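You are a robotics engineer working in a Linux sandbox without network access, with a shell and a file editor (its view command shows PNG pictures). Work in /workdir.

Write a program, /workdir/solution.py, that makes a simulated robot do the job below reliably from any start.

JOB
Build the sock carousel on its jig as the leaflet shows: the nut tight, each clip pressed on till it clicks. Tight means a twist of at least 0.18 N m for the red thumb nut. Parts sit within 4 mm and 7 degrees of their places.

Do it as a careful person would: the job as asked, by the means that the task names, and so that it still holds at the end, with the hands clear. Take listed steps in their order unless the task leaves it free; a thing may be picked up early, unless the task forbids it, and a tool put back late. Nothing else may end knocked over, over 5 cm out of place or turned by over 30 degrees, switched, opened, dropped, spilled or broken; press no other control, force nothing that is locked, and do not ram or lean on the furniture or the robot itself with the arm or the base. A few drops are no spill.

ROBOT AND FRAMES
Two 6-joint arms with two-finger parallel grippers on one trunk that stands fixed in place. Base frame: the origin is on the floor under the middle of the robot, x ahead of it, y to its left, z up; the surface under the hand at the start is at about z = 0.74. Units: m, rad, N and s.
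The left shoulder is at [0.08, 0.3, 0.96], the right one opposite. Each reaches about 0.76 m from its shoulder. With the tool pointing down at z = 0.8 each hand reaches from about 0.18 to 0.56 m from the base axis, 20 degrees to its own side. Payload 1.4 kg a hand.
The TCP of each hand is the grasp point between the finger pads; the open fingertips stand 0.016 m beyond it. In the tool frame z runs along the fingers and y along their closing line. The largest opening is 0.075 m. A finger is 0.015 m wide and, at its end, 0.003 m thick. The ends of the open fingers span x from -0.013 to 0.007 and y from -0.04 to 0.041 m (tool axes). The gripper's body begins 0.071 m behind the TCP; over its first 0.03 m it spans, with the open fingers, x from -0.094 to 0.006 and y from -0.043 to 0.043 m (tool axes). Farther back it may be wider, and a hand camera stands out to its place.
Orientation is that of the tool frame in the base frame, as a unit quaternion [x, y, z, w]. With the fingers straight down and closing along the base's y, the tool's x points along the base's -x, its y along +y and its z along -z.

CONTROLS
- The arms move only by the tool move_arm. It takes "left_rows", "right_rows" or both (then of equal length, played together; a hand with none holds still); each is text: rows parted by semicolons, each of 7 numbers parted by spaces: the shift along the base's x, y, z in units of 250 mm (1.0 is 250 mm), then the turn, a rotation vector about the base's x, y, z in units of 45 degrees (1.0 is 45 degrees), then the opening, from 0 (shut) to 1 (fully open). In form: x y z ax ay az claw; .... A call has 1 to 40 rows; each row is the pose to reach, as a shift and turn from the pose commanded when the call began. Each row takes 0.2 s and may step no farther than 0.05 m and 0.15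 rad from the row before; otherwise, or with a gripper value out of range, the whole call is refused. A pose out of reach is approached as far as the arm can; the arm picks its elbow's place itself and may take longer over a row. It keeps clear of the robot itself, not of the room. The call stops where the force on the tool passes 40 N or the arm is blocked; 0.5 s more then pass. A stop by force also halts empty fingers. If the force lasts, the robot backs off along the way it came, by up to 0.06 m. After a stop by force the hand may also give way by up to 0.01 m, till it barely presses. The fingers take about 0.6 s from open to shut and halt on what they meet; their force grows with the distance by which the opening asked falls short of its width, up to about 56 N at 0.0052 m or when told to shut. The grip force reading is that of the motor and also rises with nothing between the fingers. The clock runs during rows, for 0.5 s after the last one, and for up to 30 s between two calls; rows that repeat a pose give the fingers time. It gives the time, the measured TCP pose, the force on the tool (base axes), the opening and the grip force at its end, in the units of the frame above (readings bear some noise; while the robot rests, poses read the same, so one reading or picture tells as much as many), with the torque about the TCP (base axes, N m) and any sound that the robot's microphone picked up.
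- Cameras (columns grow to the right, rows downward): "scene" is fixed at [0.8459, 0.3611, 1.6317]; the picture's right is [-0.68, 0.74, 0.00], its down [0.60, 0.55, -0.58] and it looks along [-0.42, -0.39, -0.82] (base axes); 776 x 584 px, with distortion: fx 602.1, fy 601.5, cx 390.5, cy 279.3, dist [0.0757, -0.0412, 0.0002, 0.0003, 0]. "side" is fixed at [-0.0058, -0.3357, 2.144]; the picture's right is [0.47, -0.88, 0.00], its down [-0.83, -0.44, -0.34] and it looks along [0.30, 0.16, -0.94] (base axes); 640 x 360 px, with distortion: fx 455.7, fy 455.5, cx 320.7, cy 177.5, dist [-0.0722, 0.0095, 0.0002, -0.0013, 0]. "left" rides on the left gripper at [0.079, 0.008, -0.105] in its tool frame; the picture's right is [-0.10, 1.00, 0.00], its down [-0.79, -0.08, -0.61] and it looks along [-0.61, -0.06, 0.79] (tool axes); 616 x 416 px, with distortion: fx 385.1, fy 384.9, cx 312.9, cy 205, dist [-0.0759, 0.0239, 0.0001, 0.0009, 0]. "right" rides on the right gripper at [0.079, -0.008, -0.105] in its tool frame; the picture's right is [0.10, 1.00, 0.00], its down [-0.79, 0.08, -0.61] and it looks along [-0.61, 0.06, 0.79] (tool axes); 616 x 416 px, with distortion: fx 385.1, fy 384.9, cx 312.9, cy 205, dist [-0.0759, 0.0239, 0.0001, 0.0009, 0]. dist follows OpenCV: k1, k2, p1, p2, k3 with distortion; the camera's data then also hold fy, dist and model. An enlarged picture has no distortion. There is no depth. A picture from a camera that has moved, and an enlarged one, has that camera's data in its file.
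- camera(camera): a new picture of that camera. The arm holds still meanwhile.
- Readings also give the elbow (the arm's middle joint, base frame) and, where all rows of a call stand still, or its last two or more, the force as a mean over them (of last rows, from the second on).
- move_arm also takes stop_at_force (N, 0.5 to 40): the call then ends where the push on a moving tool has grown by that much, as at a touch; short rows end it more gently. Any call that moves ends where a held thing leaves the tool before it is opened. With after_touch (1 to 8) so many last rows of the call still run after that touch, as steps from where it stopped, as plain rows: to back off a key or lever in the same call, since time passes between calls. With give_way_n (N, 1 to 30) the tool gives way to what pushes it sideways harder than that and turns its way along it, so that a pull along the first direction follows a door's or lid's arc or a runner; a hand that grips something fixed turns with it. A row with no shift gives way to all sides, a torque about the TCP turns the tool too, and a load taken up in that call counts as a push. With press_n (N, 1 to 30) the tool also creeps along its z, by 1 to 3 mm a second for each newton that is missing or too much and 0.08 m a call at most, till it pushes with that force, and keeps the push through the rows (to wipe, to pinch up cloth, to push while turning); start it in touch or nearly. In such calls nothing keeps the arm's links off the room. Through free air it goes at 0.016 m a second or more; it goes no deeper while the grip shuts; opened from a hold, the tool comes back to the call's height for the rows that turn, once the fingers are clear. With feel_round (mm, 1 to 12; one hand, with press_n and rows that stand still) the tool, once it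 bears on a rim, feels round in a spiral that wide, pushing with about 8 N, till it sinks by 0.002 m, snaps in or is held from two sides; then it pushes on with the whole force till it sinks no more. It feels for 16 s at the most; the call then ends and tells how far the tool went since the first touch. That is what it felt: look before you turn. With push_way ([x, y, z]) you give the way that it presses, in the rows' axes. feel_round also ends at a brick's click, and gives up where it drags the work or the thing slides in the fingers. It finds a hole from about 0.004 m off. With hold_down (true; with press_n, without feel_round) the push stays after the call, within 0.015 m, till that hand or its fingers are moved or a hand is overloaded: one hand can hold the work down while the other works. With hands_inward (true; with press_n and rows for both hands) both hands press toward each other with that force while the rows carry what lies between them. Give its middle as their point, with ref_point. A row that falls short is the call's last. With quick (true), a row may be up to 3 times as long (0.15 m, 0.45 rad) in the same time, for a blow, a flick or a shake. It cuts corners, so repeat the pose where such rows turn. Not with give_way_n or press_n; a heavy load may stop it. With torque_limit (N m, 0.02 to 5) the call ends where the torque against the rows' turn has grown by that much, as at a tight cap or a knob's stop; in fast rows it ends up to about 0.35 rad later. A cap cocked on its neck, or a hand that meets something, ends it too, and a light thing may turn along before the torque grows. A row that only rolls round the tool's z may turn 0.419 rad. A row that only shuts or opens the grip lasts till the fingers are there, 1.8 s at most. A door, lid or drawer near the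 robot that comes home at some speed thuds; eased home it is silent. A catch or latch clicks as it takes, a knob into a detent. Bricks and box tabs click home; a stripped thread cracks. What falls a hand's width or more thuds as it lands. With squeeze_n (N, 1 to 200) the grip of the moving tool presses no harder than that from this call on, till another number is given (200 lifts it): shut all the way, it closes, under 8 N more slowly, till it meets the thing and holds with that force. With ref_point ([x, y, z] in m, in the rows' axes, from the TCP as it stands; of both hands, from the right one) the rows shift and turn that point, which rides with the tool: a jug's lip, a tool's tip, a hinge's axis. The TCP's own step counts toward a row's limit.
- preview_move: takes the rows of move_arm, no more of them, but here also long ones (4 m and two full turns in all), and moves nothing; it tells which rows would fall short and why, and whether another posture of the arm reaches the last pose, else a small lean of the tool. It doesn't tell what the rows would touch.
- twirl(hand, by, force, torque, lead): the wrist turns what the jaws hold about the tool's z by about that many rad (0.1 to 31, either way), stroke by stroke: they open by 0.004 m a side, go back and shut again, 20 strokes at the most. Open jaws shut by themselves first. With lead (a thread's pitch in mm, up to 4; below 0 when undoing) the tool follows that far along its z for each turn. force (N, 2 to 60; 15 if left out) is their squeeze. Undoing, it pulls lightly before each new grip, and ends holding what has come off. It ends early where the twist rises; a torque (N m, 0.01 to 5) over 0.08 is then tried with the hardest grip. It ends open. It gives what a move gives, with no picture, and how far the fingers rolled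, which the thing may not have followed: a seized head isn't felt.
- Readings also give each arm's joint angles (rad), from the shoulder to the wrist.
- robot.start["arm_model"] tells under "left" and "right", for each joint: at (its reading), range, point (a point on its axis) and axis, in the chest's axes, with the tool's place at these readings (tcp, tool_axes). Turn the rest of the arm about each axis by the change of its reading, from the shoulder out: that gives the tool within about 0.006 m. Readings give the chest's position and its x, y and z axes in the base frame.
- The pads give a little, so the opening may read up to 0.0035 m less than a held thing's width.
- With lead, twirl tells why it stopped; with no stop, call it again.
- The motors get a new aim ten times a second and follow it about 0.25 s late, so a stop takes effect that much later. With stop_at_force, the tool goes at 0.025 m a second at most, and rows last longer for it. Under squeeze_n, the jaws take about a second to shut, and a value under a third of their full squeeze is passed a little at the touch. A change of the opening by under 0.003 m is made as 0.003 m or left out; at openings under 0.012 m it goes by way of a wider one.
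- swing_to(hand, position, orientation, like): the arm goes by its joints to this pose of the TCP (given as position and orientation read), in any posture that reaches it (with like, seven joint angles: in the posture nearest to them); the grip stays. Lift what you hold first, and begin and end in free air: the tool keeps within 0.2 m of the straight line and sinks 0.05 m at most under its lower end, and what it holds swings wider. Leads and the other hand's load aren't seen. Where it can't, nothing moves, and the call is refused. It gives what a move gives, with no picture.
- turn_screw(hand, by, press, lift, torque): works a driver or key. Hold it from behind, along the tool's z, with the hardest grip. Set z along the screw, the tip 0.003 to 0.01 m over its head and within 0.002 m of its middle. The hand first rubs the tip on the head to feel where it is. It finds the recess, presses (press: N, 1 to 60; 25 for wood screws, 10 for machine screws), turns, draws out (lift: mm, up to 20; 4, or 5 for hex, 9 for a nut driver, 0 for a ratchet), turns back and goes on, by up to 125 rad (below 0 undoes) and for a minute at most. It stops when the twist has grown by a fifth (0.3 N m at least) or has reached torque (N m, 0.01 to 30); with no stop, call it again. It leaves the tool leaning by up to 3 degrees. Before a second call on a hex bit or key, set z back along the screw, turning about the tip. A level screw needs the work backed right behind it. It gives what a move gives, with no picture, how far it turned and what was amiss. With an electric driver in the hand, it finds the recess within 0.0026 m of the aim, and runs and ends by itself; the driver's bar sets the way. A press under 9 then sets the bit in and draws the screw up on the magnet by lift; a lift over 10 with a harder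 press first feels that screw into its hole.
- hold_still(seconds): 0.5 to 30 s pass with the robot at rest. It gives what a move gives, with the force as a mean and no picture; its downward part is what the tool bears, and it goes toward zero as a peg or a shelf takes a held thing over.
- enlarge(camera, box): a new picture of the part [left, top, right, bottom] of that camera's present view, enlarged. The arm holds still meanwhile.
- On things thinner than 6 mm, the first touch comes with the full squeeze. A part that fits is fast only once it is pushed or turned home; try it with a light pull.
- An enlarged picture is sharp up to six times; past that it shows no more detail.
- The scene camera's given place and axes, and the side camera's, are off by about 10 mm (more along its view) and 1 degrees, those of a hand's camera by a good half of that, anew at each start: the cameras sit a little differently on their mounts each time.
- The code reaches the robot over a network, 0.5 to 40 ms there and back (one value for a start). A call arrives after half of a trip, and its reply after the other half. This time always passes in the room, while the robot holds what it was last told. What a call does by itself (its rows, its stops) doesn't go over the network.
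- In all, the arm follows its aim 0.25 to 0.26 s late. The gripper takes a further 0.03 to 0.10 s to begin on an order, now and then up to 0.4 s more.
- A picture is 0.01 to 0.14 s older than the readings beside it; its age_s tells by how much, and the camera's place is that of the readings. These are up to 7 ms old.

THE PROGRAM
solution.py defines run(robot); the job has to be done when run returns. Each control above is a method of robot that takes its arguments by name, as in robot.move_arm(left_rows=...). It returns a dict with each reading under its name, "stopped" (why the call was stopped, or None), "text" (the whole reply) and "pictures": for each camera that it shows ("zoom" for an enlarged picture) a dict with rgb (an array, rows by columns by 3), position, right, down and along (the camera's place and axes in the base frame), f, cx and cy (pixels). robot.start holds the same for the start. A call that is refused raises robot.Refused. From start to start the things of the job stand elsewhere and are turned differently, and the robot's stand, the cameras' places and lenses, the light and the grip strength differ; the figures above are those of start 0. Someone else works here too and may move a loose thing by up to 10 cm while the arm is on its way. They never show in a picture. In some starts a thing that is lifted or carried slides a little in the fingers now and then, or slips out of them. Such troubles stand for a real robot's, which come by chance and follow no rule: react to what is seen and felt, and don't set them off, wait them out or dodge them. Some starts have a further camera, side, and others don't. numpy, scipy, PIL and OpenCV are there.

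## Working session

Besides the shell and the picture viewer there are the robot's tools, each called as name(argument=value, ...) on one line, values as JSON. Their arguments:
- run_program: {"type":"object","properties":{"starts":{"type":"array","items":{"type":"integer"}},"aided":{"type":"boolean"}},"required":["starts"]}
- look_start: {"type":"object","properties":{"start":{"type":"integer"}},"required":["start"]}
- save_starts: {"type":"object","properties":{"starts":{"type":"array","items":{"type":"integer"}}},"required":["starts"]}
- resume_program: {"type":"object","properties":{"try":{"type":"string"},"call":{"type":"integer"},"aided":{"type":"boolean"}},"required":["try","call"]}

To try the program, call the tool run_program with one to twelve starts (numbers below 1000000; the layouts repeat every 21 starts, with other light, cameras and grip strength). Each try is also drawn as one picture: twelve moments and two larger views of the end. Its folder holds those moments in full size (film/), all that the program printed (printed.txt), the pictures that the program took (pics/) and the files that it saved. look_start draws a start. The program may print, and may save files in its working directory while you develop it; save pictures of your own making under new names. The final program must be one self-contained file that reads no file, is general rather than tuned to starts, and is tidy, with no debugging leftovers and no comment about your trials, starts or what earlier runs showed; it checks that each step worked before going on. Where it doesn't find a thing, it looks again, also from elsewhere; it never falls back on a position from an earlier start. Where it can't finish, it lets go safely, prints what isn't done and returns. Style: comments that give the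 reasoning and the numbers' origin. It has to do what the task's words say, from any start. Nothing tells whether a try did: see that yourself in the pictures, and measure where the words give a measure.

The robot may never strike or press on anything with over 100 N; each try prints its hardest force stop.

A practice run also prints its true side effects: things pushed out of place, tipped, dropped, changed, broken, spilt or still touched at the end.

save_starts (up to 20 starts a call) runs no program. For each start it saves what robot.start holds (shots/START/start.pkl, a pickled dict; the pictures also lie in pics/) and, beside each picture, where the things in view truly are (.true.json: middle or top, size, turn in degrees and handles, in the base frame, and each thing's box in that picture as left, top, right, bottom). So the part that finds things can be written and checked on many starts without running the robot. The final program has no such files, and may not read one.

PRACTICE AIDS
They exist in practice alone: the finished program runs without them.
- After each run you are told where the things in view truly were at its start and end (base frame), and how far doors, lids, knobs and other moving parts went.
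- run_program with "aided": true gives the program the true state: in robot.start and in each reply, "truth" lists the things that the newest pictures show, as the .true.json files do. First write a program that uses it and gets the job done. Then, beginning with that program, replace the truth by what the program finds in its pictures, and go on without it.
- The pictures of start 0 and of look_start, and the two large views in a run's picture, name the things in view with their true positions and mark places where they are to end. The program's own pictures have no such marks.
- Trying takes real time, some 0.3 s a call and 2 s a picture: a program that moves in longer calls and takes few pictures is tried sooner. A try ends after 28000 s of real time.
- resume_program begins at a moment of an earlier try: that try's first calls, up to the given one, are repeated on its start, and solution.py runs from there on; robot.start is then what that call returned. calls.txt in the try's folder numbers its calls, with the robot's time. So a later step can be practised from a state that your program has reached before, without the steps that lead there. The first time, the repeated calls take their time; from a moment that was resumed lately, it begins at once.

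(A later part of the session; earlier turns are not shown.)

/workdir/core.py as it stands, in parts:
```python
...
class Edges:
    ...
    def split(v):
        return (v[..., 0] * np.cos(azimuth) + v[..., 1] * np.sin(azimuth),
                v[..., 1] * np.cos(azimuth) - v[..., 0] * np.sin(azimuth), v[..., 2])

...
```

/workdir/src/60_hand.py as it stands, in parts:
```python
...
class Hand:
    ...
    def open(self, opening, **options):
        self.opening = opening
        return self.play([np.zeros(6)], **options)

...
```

View /workdir/v/a.png

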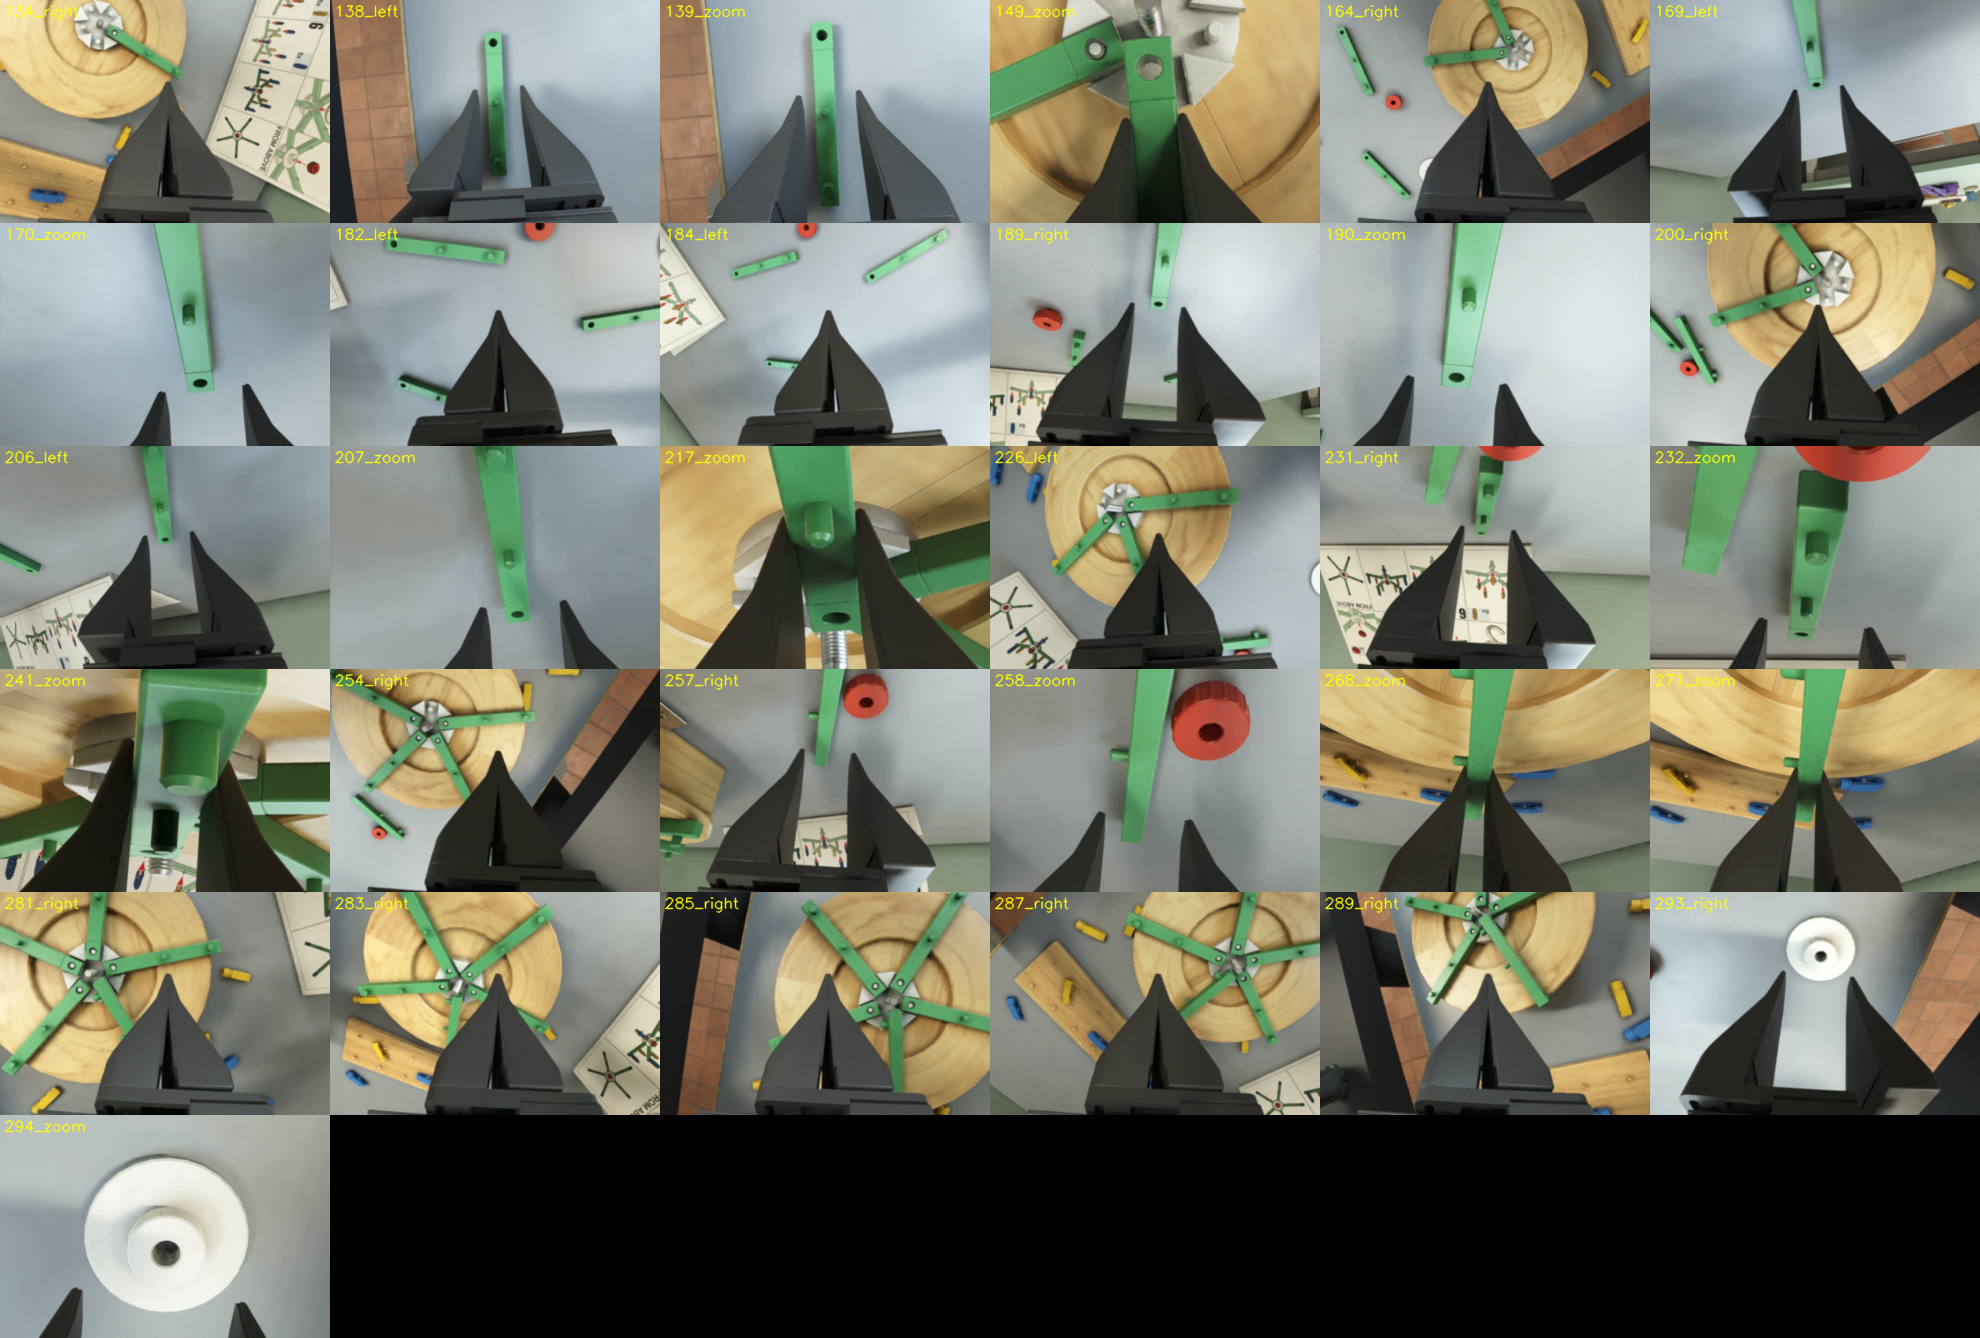

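View /workdir/v/b.png

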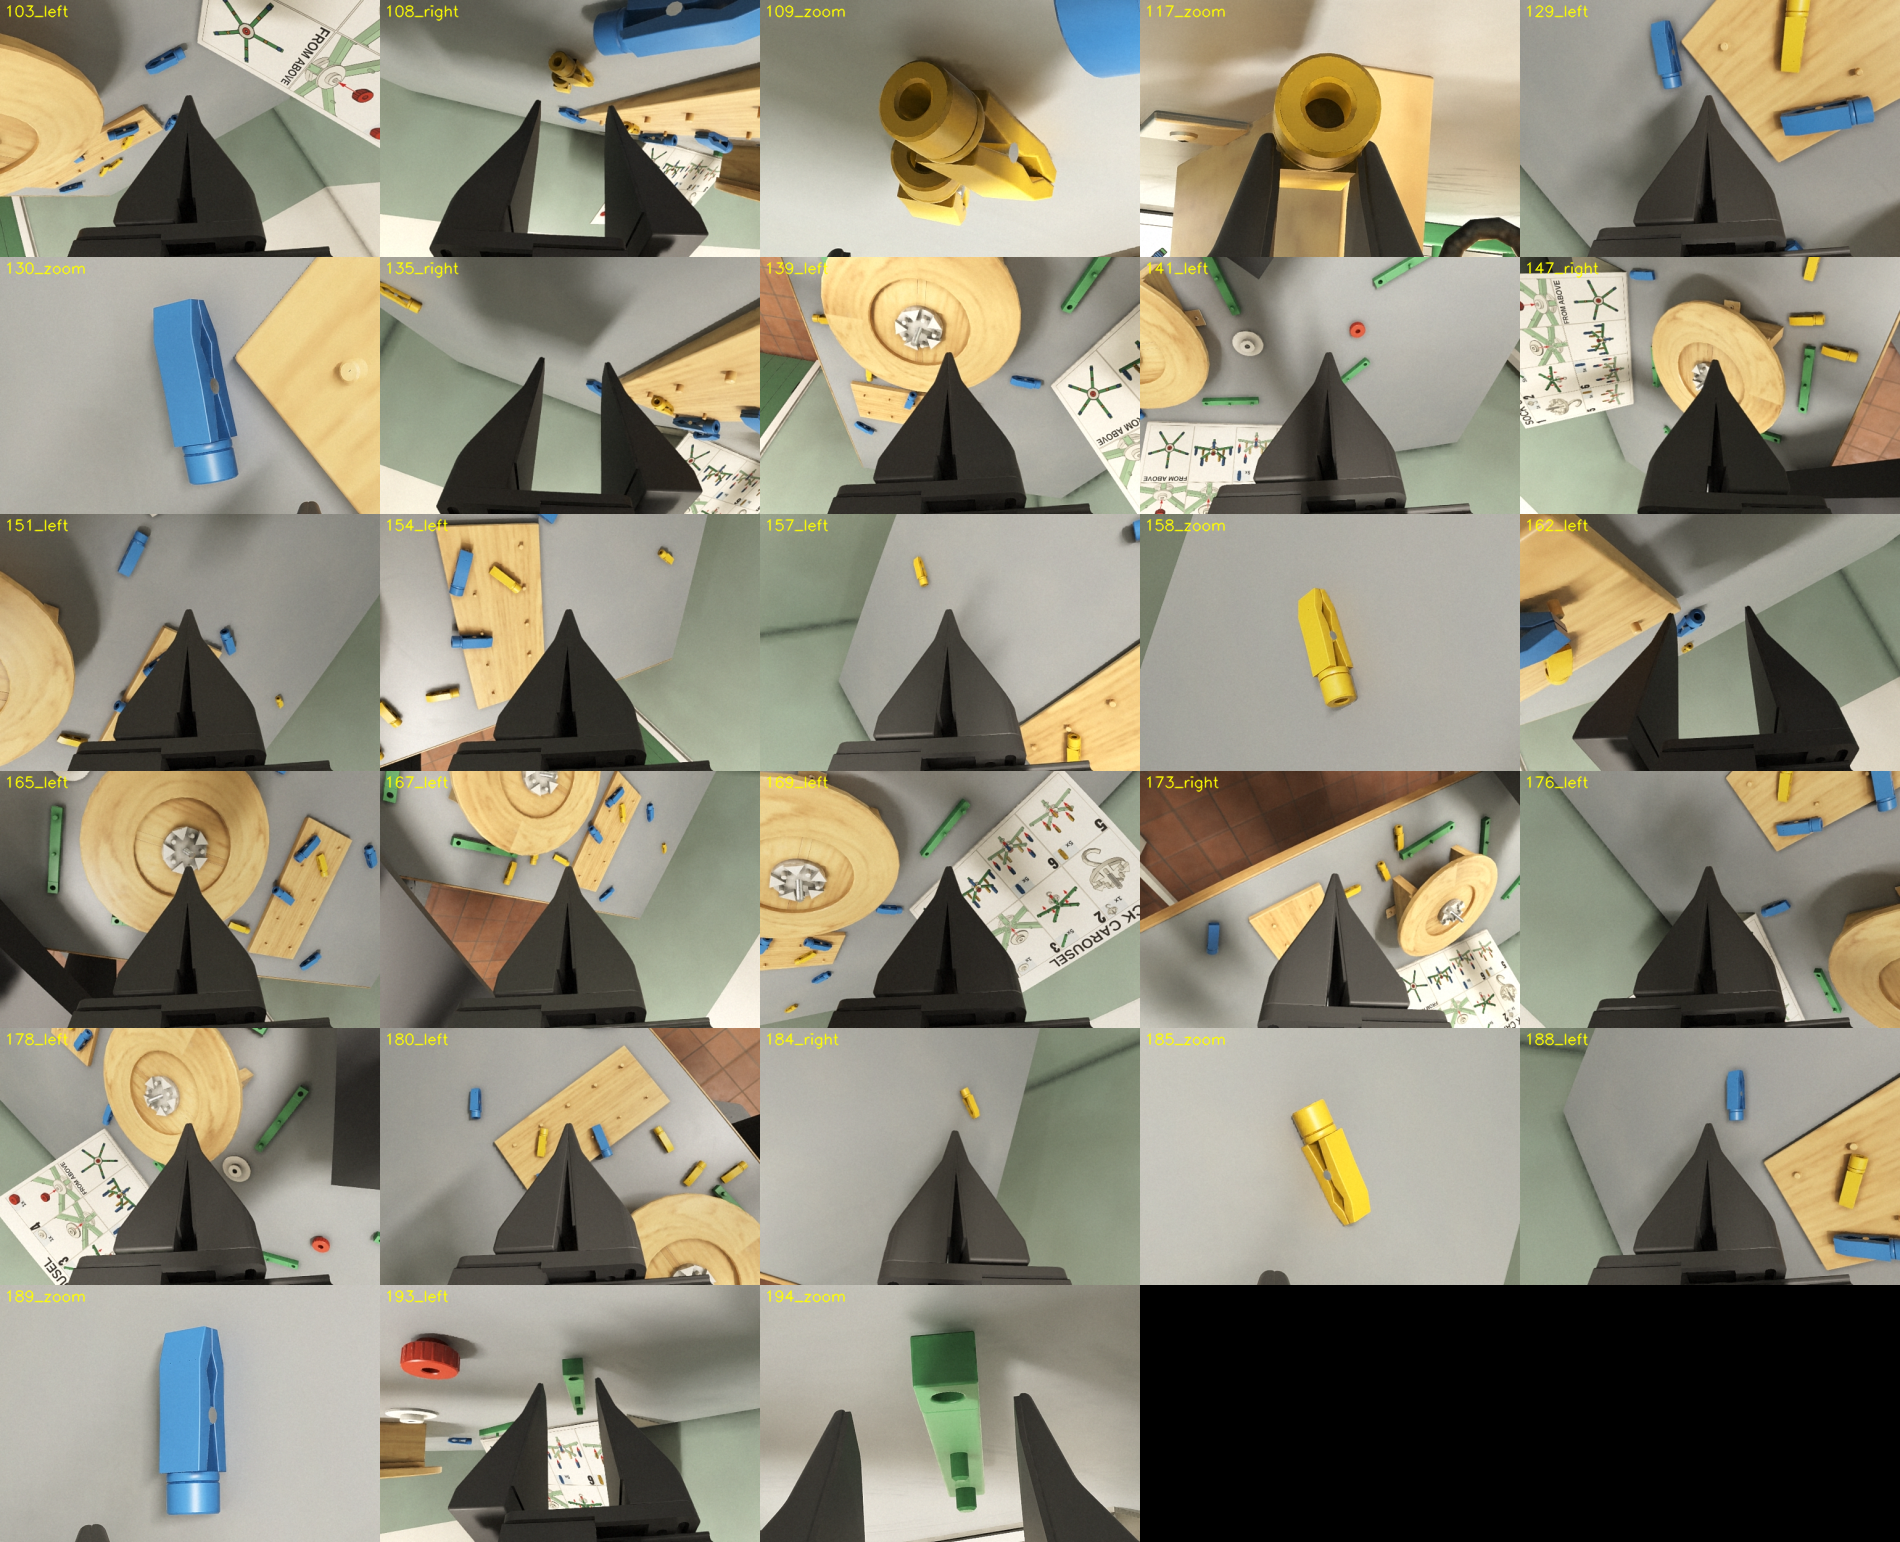

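```bash
cd /workdir; stat -c '%y %n' runs/046_*/printed.txt runs/045_*/printed.txt | sort | cut -c12-19,36- | tr '\n' ' '; echo; sed -n '/def play/,/def trace_path/p;/def open/,/^$/p;/def call/,/^$/p' src/60_hand.py; grep -n "rests\|squeeze" src/*.py | cut -c1-170; cat show.py; python - <<'E'
import glob,re,numpy as np
for d in sorted(glob.glob('runs/044_*')+glob.glob('runs/038_*')):
    w=[];k=None
    for l in open(d+'/trace.txt'):
        p=l.split()
        if len(p)>2 and p[1]=='plan': k=p[2]
        if len(p)>2 and p[1]=='take' and k=='arm': w.append(float(l.split(']')[1].split()[0])*1000)
    print(d[-8:],w,end='; ')
E
grep -h " held " runs/044_*/trace.txt | awk '{print $(NF-1)}' | sort -n | uniq -c | awk '$2>9 && $2<15' | tr '\n' ' '; cat runs/046_start499/pics/258_zoom.json; awk '$1>=176 && $1<=196' runs/046_start499/calls.txt | tr '\n' ';'
```

```text
12:20:37 runs/045_start233/printed.txt 12:22:12 runs/045_start243/printed.txt 12:22:16 runs/045_start240/printed.txt 12:24:25 runs/045_start259/printed.txt 12:25:25 runs/045_start236/printed.txt 12:25:49 runs/045_start225/printed.txt 12:26:13 runs/045_start254/printed.txt 12:26:31 runs/045_start251/printed.txt 12:27:14 runs/045_start248/printed.txt 12:28:12 runs/045_start228/printed.txt 12:33:41 runs/045_start210/printed.txt 12:35:14 runs/045_start211/printed.txt 13:30:12 runs/046_start561/printed.txt 13:31:10 runs/046_start363/printed.txt 13:31:28 runs/046_start340/printed.txt 13:32:07 runs/046_start386/printed.txt 13:32:38 runs/046_start409/printed.txt 13:34:40 runs/046_start454/printed.txt 13:36:25 runs/046_start476/printed.txt 13:36:59 runs/046_start431/printed.txt 13:37:35 runs/046_start526/printed.txt 13:40:48 runs/046_start318/printed.txt 13:52:25 runs/046_start523/printed.txt 13:58:20 runs/046_start499/printed.txt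 
    def play(self, steps, **options):
        """Plays rows; a step is a shift and a turn from the pose commanded so far."""
        claw = np.clip(self.opening / WIDEST, 0, 1)
        rows = "; ".join(" ".join(f"{v:.6f}" for v in (*(s[:3] / 0.25), *(s[3:] / (45 * DEG)), claw)) for s in steps)
        reply = self.note(self.robot.move_arm(**{self.name + "_rows": rows}, **options))
        if self.held is not None and self.width < 1 * MM:
            raise Trouble(f"the {self.held.kind.name} slipped out of the fingers")
        if "out of reach" in reply["text"]:
            raise Trouble(f"the {self.name} arm can't reach a pose")
        return reply

    def slide(self, step, pace=0.03, rest=0, **options):
        """Moves straight by a step, pace metres to the row."""
        count = int(max(norm(step[:3]) / pace, norm(step[3:]) / 0.12)) + 1
        return self.play([step * min(k / count, 1) for k in range(1, count + rest + 1)], **options)

    def joints_for(self, tool, trail=np.zeros(6)):
        q = self.calibration.joints(self.name, tool, trail)
        if np.isnan(q).any():
            raise Trouble("a pose is out of reach")
        return q

    def step_to(self, tool):
        """The step that brings the tool truly to a pose, with the slack that the joints take up."""
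        here, there = self.calibration.rough_joints(self.name, np.array([self.tool, tool]))
        return gap(self.read, forward(self.name, self.joints_for(tool, np.clip(self.trail + np.nan_to_num(there - here) / 0.0008, -1, 1))))

    def settle(self, tool, within=1 * MM, pace=0.03, tries=4):
        """Goes straight to a pose, and makes up for what the soft joints leave undone."""
        for _ in range(tries):
            miss = gap(self.tool, tool)
            if norm(miss[:3]) < within and norm(miss[3:]) < 0.5 * DEG + within / 0.2:
                break
            if self.slide(self.step_to(tool), pace)["stopped"]:
                raise Trouble("the arm was stopped: " + str(self.reply["stopped"]))
        return gap(self.tool, tool)

    def sweep(self, postures):
        """Follows straight lines in joint angles through the postures."""
        path = np.vstack([np.linspace(a, b, int(np.abs(b - a).max() / 0.015) + 2)[1:]
                          for a, b in zip([self.q] + postures, postures)])
        poses = [forward(self.name, q) for q in path]
        while poses:
            steps, last, origin = [], np.zeros(6), self.read
            # A row may step 0.05 m and 0.15 rad; the first and last ones are shorter, to ease the arm.
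            while poses and len(steps) < 39 and norm(last[3:]) < 2.5:
                ease = 0.55 if not steps or len(poses) < 8 else 1.0
                step = gap(origin, poses.pop(0))
                while poses:
                    ahead = gap(origin, poses[0])
                    if norm((ahead - last)[:3]) > 0.048 * ease or norm((ahead - last)[3:]) > 0.145 * ease:
                        break
                    step = ahead
                    poses.pop(0)
                steps.append(step)
                last = step
            if self.play(steps)["stopped"]:
                raise Trouble("the arm was stopped: " + str(self.reply["stopped"]))

    def trace_path(self, tools, rest=0, **options):
    def open(self, opening, **options):
        self.opening = opening
        return self.play([np.zeros(6)], **options)

src/45_things.py:83:    def __init__(self, name, colour, count, shape, solids, rests):
src/45_things.py:97:        self.rests = []
src/45_things.py:98:        for rest in rests:
src/45_things.py:100:            self.rests.append(shift(z=-apply(rest, shape.corners)[:, 2].min()) @ rest)
src/45_things.py:108:        return min(self.rests, key=lambda rest: norm(np.abs(rest[2, :3]) - np.abs(place[2, :3])))
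src/45_things.py:112:        ups = [Z] + [rest[2, :3] * [side, side, 1] for rest in self.rests for side in (1, -1)]
src/45_things.py:120:    # Lying, it rests on its socket and near the tip of its jaws.
src/75_parts.py:106:        ground = (JIG_TOP if self.on_jig(middle) else TABLE) + apply(kind.rests[0], kind.middle)[2]
src/75_parts.py:141:        for rest in kind.rests:
src/75_parts.py:147:            middle = view.on_level(view.project(spot + apply(kind.rests[0], kind.middle)[2] * Z), self.support(spot) + kind.middle[2])
src/75_parts.py:158:        height = apply(kind.rests[0], kind.middle)[2]
src/75_parts.py:159:        flat = apply(kind.rests[0], kind.body)
src/75_parts.py:160:        length, width = np.ptp(apply(kind.rests[0], kind.shape.corners), axis=0)[:2] / 2
src/80_plan.py:135:        or out, and the cost of the squeeze. None if there is no room."""
src/85_handle.py:339:        stops = [self.table_stops(part, rest) for rest in part.kind.rests]
src/85_handle.py:341:            stops += [self.rim_stops(part)] + [self.table_stops(part, rest @ turn(Z, np.pi)) for rest in part.kind.rests + [np.eye(4)]]
src/90_build.py:68:                # An awkward grasp may squeeze a part out and farther off, so it is tried only if a push fails.
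# python show.py RUN sel [cols] [width] [raw]; sel: comma list of call numbers, ranges a-b, or tags (tag@a-b)
from dev import *
import sys,rec,glob
def path(run): return glob.glob(f'/workdir/runs/*{run}')[0] if not run.startswith('/') else run
def load(run): return rec.stream(path(run)+'/views.pkl')
def match(s,n,tag):
    if '@' in s: t,r=s.split('@');return t==tag and match(r,n,tag)
    if not s[0].isdigit(): return s==tag
    a,*b=map(int,s.split('-'));return a<=n<=(b[0] if b else a)
if __name__=='__main__':
    a=sys.argv;ims=[];lab=[]
    for n,tag,v,P,G in load(a[1]):
        if any(match(s,n,tag) for s in a[2].split(',')):
            ims.append(v.rgb if 'raw' in a else draw(v,[(NAMED[k],inv(v.pose)@p) for k,p in P if (inv(v.pose)@p)[2,3]>.02]));lab.append(f'{n} {tag}')
    cols=int(a[3]) if len(a)>3 else 4
    grid(ims[:30],'/workdir/v/a.png',min(cols,len(ims)),int(a[4]) if len(a)>4 else 460,lab)
start102 [13.0, 13.0, 13.0, 13.0, 13.0]; start126 [13.0, 13.0, 13.0, 13.0, 13.0, 13.0, 13.0, 13.0]; _start53 [13.0, 13.0, 13.0, 13.0, 4.0, 13.0]; _start54 [13.0, 13.0, 13.0, 13.0, 13.0]; _start55 [13.0, 13.0, 13.0, 13.0, 13.0, 13.0]; _start56 [13.0, 13.0, 13.0, 13.0, 13.0, 4.0, 13.0]; _start57 [13.0, 13.0, 13.0, 13.0, 13.0, 13.0]; _start61 [13.0, 13.0, 13.0, 13.0, 13.0]; _start64 [13.0, 13.0, 13.0, 4.0, 13.0, 15.0, 13.0]; _start65 [13.0, 13.0, 13.0, 13.0, 13.0, 13.0]; _start73 [13.0, 13.0, 13.0, 13.0, 13.0, 13.0]; _start87 [13.0, 13.0, 13.0, 4.0, 13.0, 13.0, 13.0]; start106 [13.0, 13.0, 13.0, 4.0, 13.0, 13.0, 13.0]; _start70 [13.0, 13.0, 13.0, 13.0, 13.0, 13.0]; _start71 [13.0, 13.0, 13.0, 13.0, 13.0, 13.0]; _start72 [13.0, 13.0, 13.0, 13.0, 13.0]; _start74 [13.0, 13.0, 13.0, 13.0, 4.0, 13.0]; _start75 [13.0, 13.0, 13.0, 13.0, 13.0, 13.0]; _start76 [13.0, 13.0, 13.0, 13.0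, 13.0, 13.0]; _start79 [13.0, 13.0, 13.0, 13.0, 13.0, 13.0, 13.0]; _start80 [13.0, 13.0, 13.0, 13.0, 4.0, 13.0]; _start83 [13.0, 13.0, 13.0, 13.0, 13.0, 13.0, 13.0]; _start94 [13.0, 13.0, 13.0, 13.0, 13.0]; _start99 [13.0, 13.0, 13.0, 13.0, 13.0, 13.0];       1 10.4       1 10.5       6 10.6       3 10.7       6 10.8      68 10.9      29 11.0      20 11.1      14 11.2       1 11.4       2 12.2       4 12.6       5 12.7       7 12.8      15 12.9      51 13.0       9 13.1      13 13.2      11 13.3       1 13.4       1 13.7       7 13.8      64 13.9      61 14.0      23 14.1       1 14.3 {"position": [0.3348, 0.1292, 0.8665], "right": [0.31, 0.9507, -0.0093], "down": [0.4465, -0.137, 0.8842], "along": [0.8393, -0.2782, -0.467], "f": 659.0, "cx": 288.4, "cy": 364.0, "age_s": 0.108}176 315.8 s camera;177 316.1 s enlarge;178 317.1 s move_arm;179 318.4 s move_arm;180 319.3 s move_arm;181 320.2 s move_arm;182 321.4 s move_arm;183 324.6 s move_arm;184 325.4 s move_arm;185 326.3 s move_arm;186 326.4 s enlarge;187 327.9 s move_arm;188 328.8 s move_arm;189 329.8 s move_arm;190 330.5 s move_arm;191 331.4 s move_arm;192 332.6 s move_arm;193 333.8 s move_arm;194 337.1 s move_arm;195 337.2 s camera;196 339.7 s move_arm;
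```

```bash
cd /workdir && cat src/60_hand.py | sed -n 1,140p; sed -n '/^class Cell/,/def travel/p' src/70_cell.py | head -90
```

```text
# ---------------------------------------------------------------- moving a hand

WIDEST = 75 * MM


class Trouble(Exception):
    """A step didn't work; whoever catches this looks again and tries anew."""


class Lacking(Exception):
    """Something is missing without which the work can't go on."""


class Hand:
    """One arm. Poses that go in and out are true ones; the calibration turns them into readings."""

    def __init__(self, robot, name, calibration):
        self.robot, self.name, self.calibration = robot, name, calibration
        self.q, self.trail, self.reply = None, np.zeros(6), None
        self.held = self.grip = None
        self.heard = ""
        self.note(robot.start)
        self.opening = self.width
        self.any_view = View(robot.start["pictures"][name], name)
        self.any_view.rgb = self.any_view.tones = None

    def note(self, reply):
        self.reply = reply
        self.read = pose(reply[self.name + "_position"], Rotation.from_quat(reply[self.name + "_orientation"]).as_matrix())
        q = inverse(self.name, self.read)
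        if np.isnan(q).any():
            q = np.delete(reply[self.name + "_joint angles"], 2)
        if self.q is not None:
            # A joint that turns back takes up its slack within about 0.006 rad.
            self.trail = np.clip(self.trail + (q - self.q) / 0.003, -1, 1)
        self.q, self.width, self.heard = q, reply[self.name + "_grip_width"], self.heard + str(reply.get("heard", ""))
        self.force, self.torque = np.array(reply[self.name + "_wrist_force"]), np.array(reply[self.name + "_torque"])
        return reply

    @property
    def tool(self):
        return self.calibration.tool(self.name, self.q, self.trail)

    def frame(self, points, margin):
        """The part of the camera's picture that shows some points, with a margin in metres round them."""
        view = self.any_view
        seen = apply(inv(self.tool @ self.calibration.mount(self.name)), points)
        uv = np.clip(view.pixels(seen), 0, view.size - 1)
        half = (np.ptp(uv, axis=0) / 2 + margin * view.f / seen[:, 2].mean()) / view.size
        half = np.clip(half.max(), 0.125, 0.49) * view.size
        middle = np.clip((uv.min(axis=0) + uv.max(axis=0)) / 2, half, view.size - 1 - half)
        return [*(middle - half), *(middle + half)]

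    def zoom(self, points, margin):
        return self.look(self.frame(points, margin))

    def look(self, box=None):
        if box is None:
            view = View(self.robot.camera(camera=self.name)["pictures"][self.name], self.name)
        else:
            view = View(self.robot.enlarge(camera=self.name, box=[int(b) for b in box])["pictures"]["zoom"], self.name)
        q = inverse(self.name, view.given @ inv(MOUNT[self.name]))
        view.q = self.q if np.isnan(q).any() else q
        view.terms = Calibration.terms(self.name, view.q, self.trail)
        view.pose, view.opening = self.calibration.camera(view), self.width
        return view

    def play(self, steps, **options):
        """Plays rows; a step is a shift and a turn from the pose commanded so far."""
        claw = np.clip(self.opening / WIDEST, 0, 1)
        rows = "; ".join(" ".join(f"{v:.6f}" for v in (*(s[:3] / 0.25), *(s[3:] / (45 * DEG)), claw)) for s in steps)
        reply = self.note(self.robot.move_arm(**{self.name + "_rows": rows}, **options))
        if self.held is not None and self.width < 1 * MM:
            raise Trouble(f"the {self.held.kind.name} slipped out of the fingers")
        if "out of reach" in reply["text"]:
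            raise Trouble(f"the {self.name} arm can't reach a pose")
        return reply

    def slide(self, step, pace=0.03, rest=0, **options):
        """Moves straight by a step, pace metres to the row."""
        count = int(max(norm(step[:3]) / pace, norm(step[3:]) / 0.12)) + 1
        return self.play([step * min(k / count, 1) for k in range(1, count + rest + 1)], **options)

    def joints_for(self, tool, trail=np.zeros(6)):
        q = self.calibration.joints(self.name, tool, trail)
        if np.isnan(q).any():
            raise Trouble("a pose is out of reach")
        return q

    def step_to(self, tool):
        """The step that brings the tool truly to a pose, with the slack that the joints take up."""
        here, there = self.calibration.rough_joints(self.name, np.array([self.tool, tool]))
        return gap(self.read, forward(self.name, self.joints_for(tool, np.clip(self.trail + np.nan_to_num(there - here) / 0.0008, -1, 1))))

    def settle(self, tool, within=1 * MM, pace=0.03, tries=4):
        """Goes straight to a pose, and makes up for what the soft joints leave undone."""
        for _ in range(tries):
            miss = gap(self.tool, tool)
            if norm(miss[:3]) < within and norm(miss[3:]) < 0.5 * DEG + within / 0.2:
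                break
            if self.slide(self.step_to(tool), pace)["stopped"]:
                raise Trouble("the arm was stopped: " + str(self.reply["stopped"]))
        return gap(self.tool, tool)

    def sweep(self, postures):
        """Follows straight lines in joint angles through the postures."""
        path = np.vstack([np.linspace(a, b, int(np.abs(b - a).max() / 0.015) + 2)[1:]
                          for a, b in zip([self.q] + postures, postures)])
        poses = [forward(self.name, q) for q in path]
        while poses:
            steps, last, origin = [], np.zeros(6), self.read
            # A row may step 0.05 m and 0.15 rad; the first and last ones are shorter, to ease the arm.
            while poses and len(steps) < 39 and norm(last[3:]) < 2.5:
                ease = 0.55 if not steps or len(poses) < 8 else 1.0
                step = gap(origin, poses.pop(0))
                while poses:
                    ahead = gap(origin, poses[0])
                    if norm((ahead - last)[:3]) > 0.048 * ease or norm((ahead - last)[3:]) > 0.145 * ease:
                        break
                    step = ahead
                    poses.pop(0)
                steps.append(step)
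                last = step
            if self.play(steps)["stopped"]:
                raise Trouble("the arm was stopped: " + str(self.reply["stopped"]))

    def trace_path(self, tools, rest=0, **options):
        """Moves through true poses, one to a row, the first being about where the tool is. Whatever
        push the hand exerts there is kept up on the way."""
        rough = self.calibration.rough_joints(self.name, np.array(tools))
        trails = np.vstack([self.trail, np.clip(np.diff(rough, axis=0) / 0.003, -1, 1)])
        reads = [forward(self.name, self.joints_for(tool, trail)) for tool, trail in zip(tools, trails)]
        return self.play([gap(reads[0], read) for read in reads[1:] + reads[-1:] * rest], **options)

    def open(self, opening, **options):
        self.opening = opening
        return self.play([np.zeros(6)], **options)

class Cell:
    """The robot, and what it knows of the things on the table."""

    # Drawn in and turned outward, a hand is clear of the table and of the other arm's work.
    PARKED = np.array([-0.6, -0.25, 1.75, 1.3, np.pi / 2, 0])

    def __init__(self, robot):
        self.robot, self.calibration = robot, Calibration()
        self.hands = {name: Hand(robot, name, self.calibration) for name in SIDE}
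        self.leaflet = self.board = self.table = self.hub = self.last_laid = None
        self.parts, self.last_seen = [], np.array([0.4, 0, TABLE])
        self.jig_known = self.prepared = self.tight = self.checked = False
        # The angle that the nut has been turned by, and that by which the worst arm was last seen out of line.
        self.turned = self.skew = 0.0
        # The hand and the pose with which a part is being taken or fitted, and those with which that went wrong.
        self.attempt, self.shunned, self.fumbles = None, [], 0
        self.random = np.random.default_rng(0)

    @property
    def jig(self):
        return self.calibration.jig

    def other(self, hand):
        return self.hands["left" if hand.name == "right" else "right"]

    def obstacles(self, without=()):
        solids = [TABLE_SOLID] + TRUNK_SOLIDS
        for place, pieces in ((self.jig if self.jig_known else None, JIG_SOLIDS), (self.leaflet, LEAFLET_SOLIDS), (self.board, BOARD_SOLIDS),
                              (self.table, WALL_SOLIDS)):
            solids += [s.at(place) for s in pieces if place is not None]
        held = [hand.held for hand in self.hands.values()]
        return solids + [s for part in self.parts if part not in held and part not in without for s in part.solids()]

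    def room_at(self, hand, postures, balls, solids):
        """The clearance of an arm in each posture."""
        tools = np.array([self.calibration.tool(hand.name, q) for q in postures])
        postures, balls = np.array(postures), carried(tools, balls)
        return np.minimum(clearance(np.concatenate([balls, arm_balls(hand.name, postures)], axis=1), solids),
                          own_room(hand.name, postures, balls) + 10 * MM)

    def route(self, hand, goal, margin):
        """Postures to pass on the way to goal, or None. An end may have less room than the
        margin; the way then has to gain room as it leaves that end."""
        balls, solids = hand.balls(), self.obstacles() + self.other(hand).solids()
        ends = np.minimum(self.room_at(hand, [hand.q, goal], balls, solids), margin) - 1.5 * MM

        def free(a, b):
            path = np.linspace(a, b, int(np.abs(b - a).max() / 0.04) + 3)
            need = np.minimum(ends[0] + 0.05 * np.abs(path - hand.q).max(axis=1), ends[1] + 0.05 * np.abs(path - goal).max(axis=1))
            return np.all(self.room_at(hand, path, balls, solids) >= np.minimum(need, margin))

        def arches(a, b):
            yield [b]
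            for lifted, amounts in ((functools.partial(raised, hand), (0.04, 0.09, 0.15)), (drawn_in, (0.5, 1))):
                for amount in amounts:
                    first, last = lifted(a, amount), lifted(b, amount)
                    yield from ([lifted((a + b) / 2, amount), b], [first, b], [last, b], [first, last, b])
            for _ in range(10):
                between = self.random.uniform(np.minimum(a, b), np.maximum(a, b))
                yield [raised(hand, a, 0.06), drawn_in(between, self.random.random()), raised(hand, b, 0.06), b]

        def doorway(q):
            """The roomiest of some postures that can be had straight from one in a narrow place."""
            near = [q] + [raised(hand, q, self.random.uniform(0.03, 0.09), unit(self.random.normal(size=3) + Z)) for _ in range(30)]
            return next((near[k] for k in np.argsort(-self.room_at(hand, near, balls, solids)) if free(q, near[k])), q)

        def ways():
            yield from arches(hand.q, goal)
            for _ in range(2):
                first, last = doorway(hand.q), doorway(goal)
                yield from ([first] + way + [goal] for way in arches(first, last))

        return next((way for way in ways() if all(free(a, b) for a, b in zip([hand.q] + way, way))), None)

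    def travel(self, hand, goal, margin=15 * MM):
```

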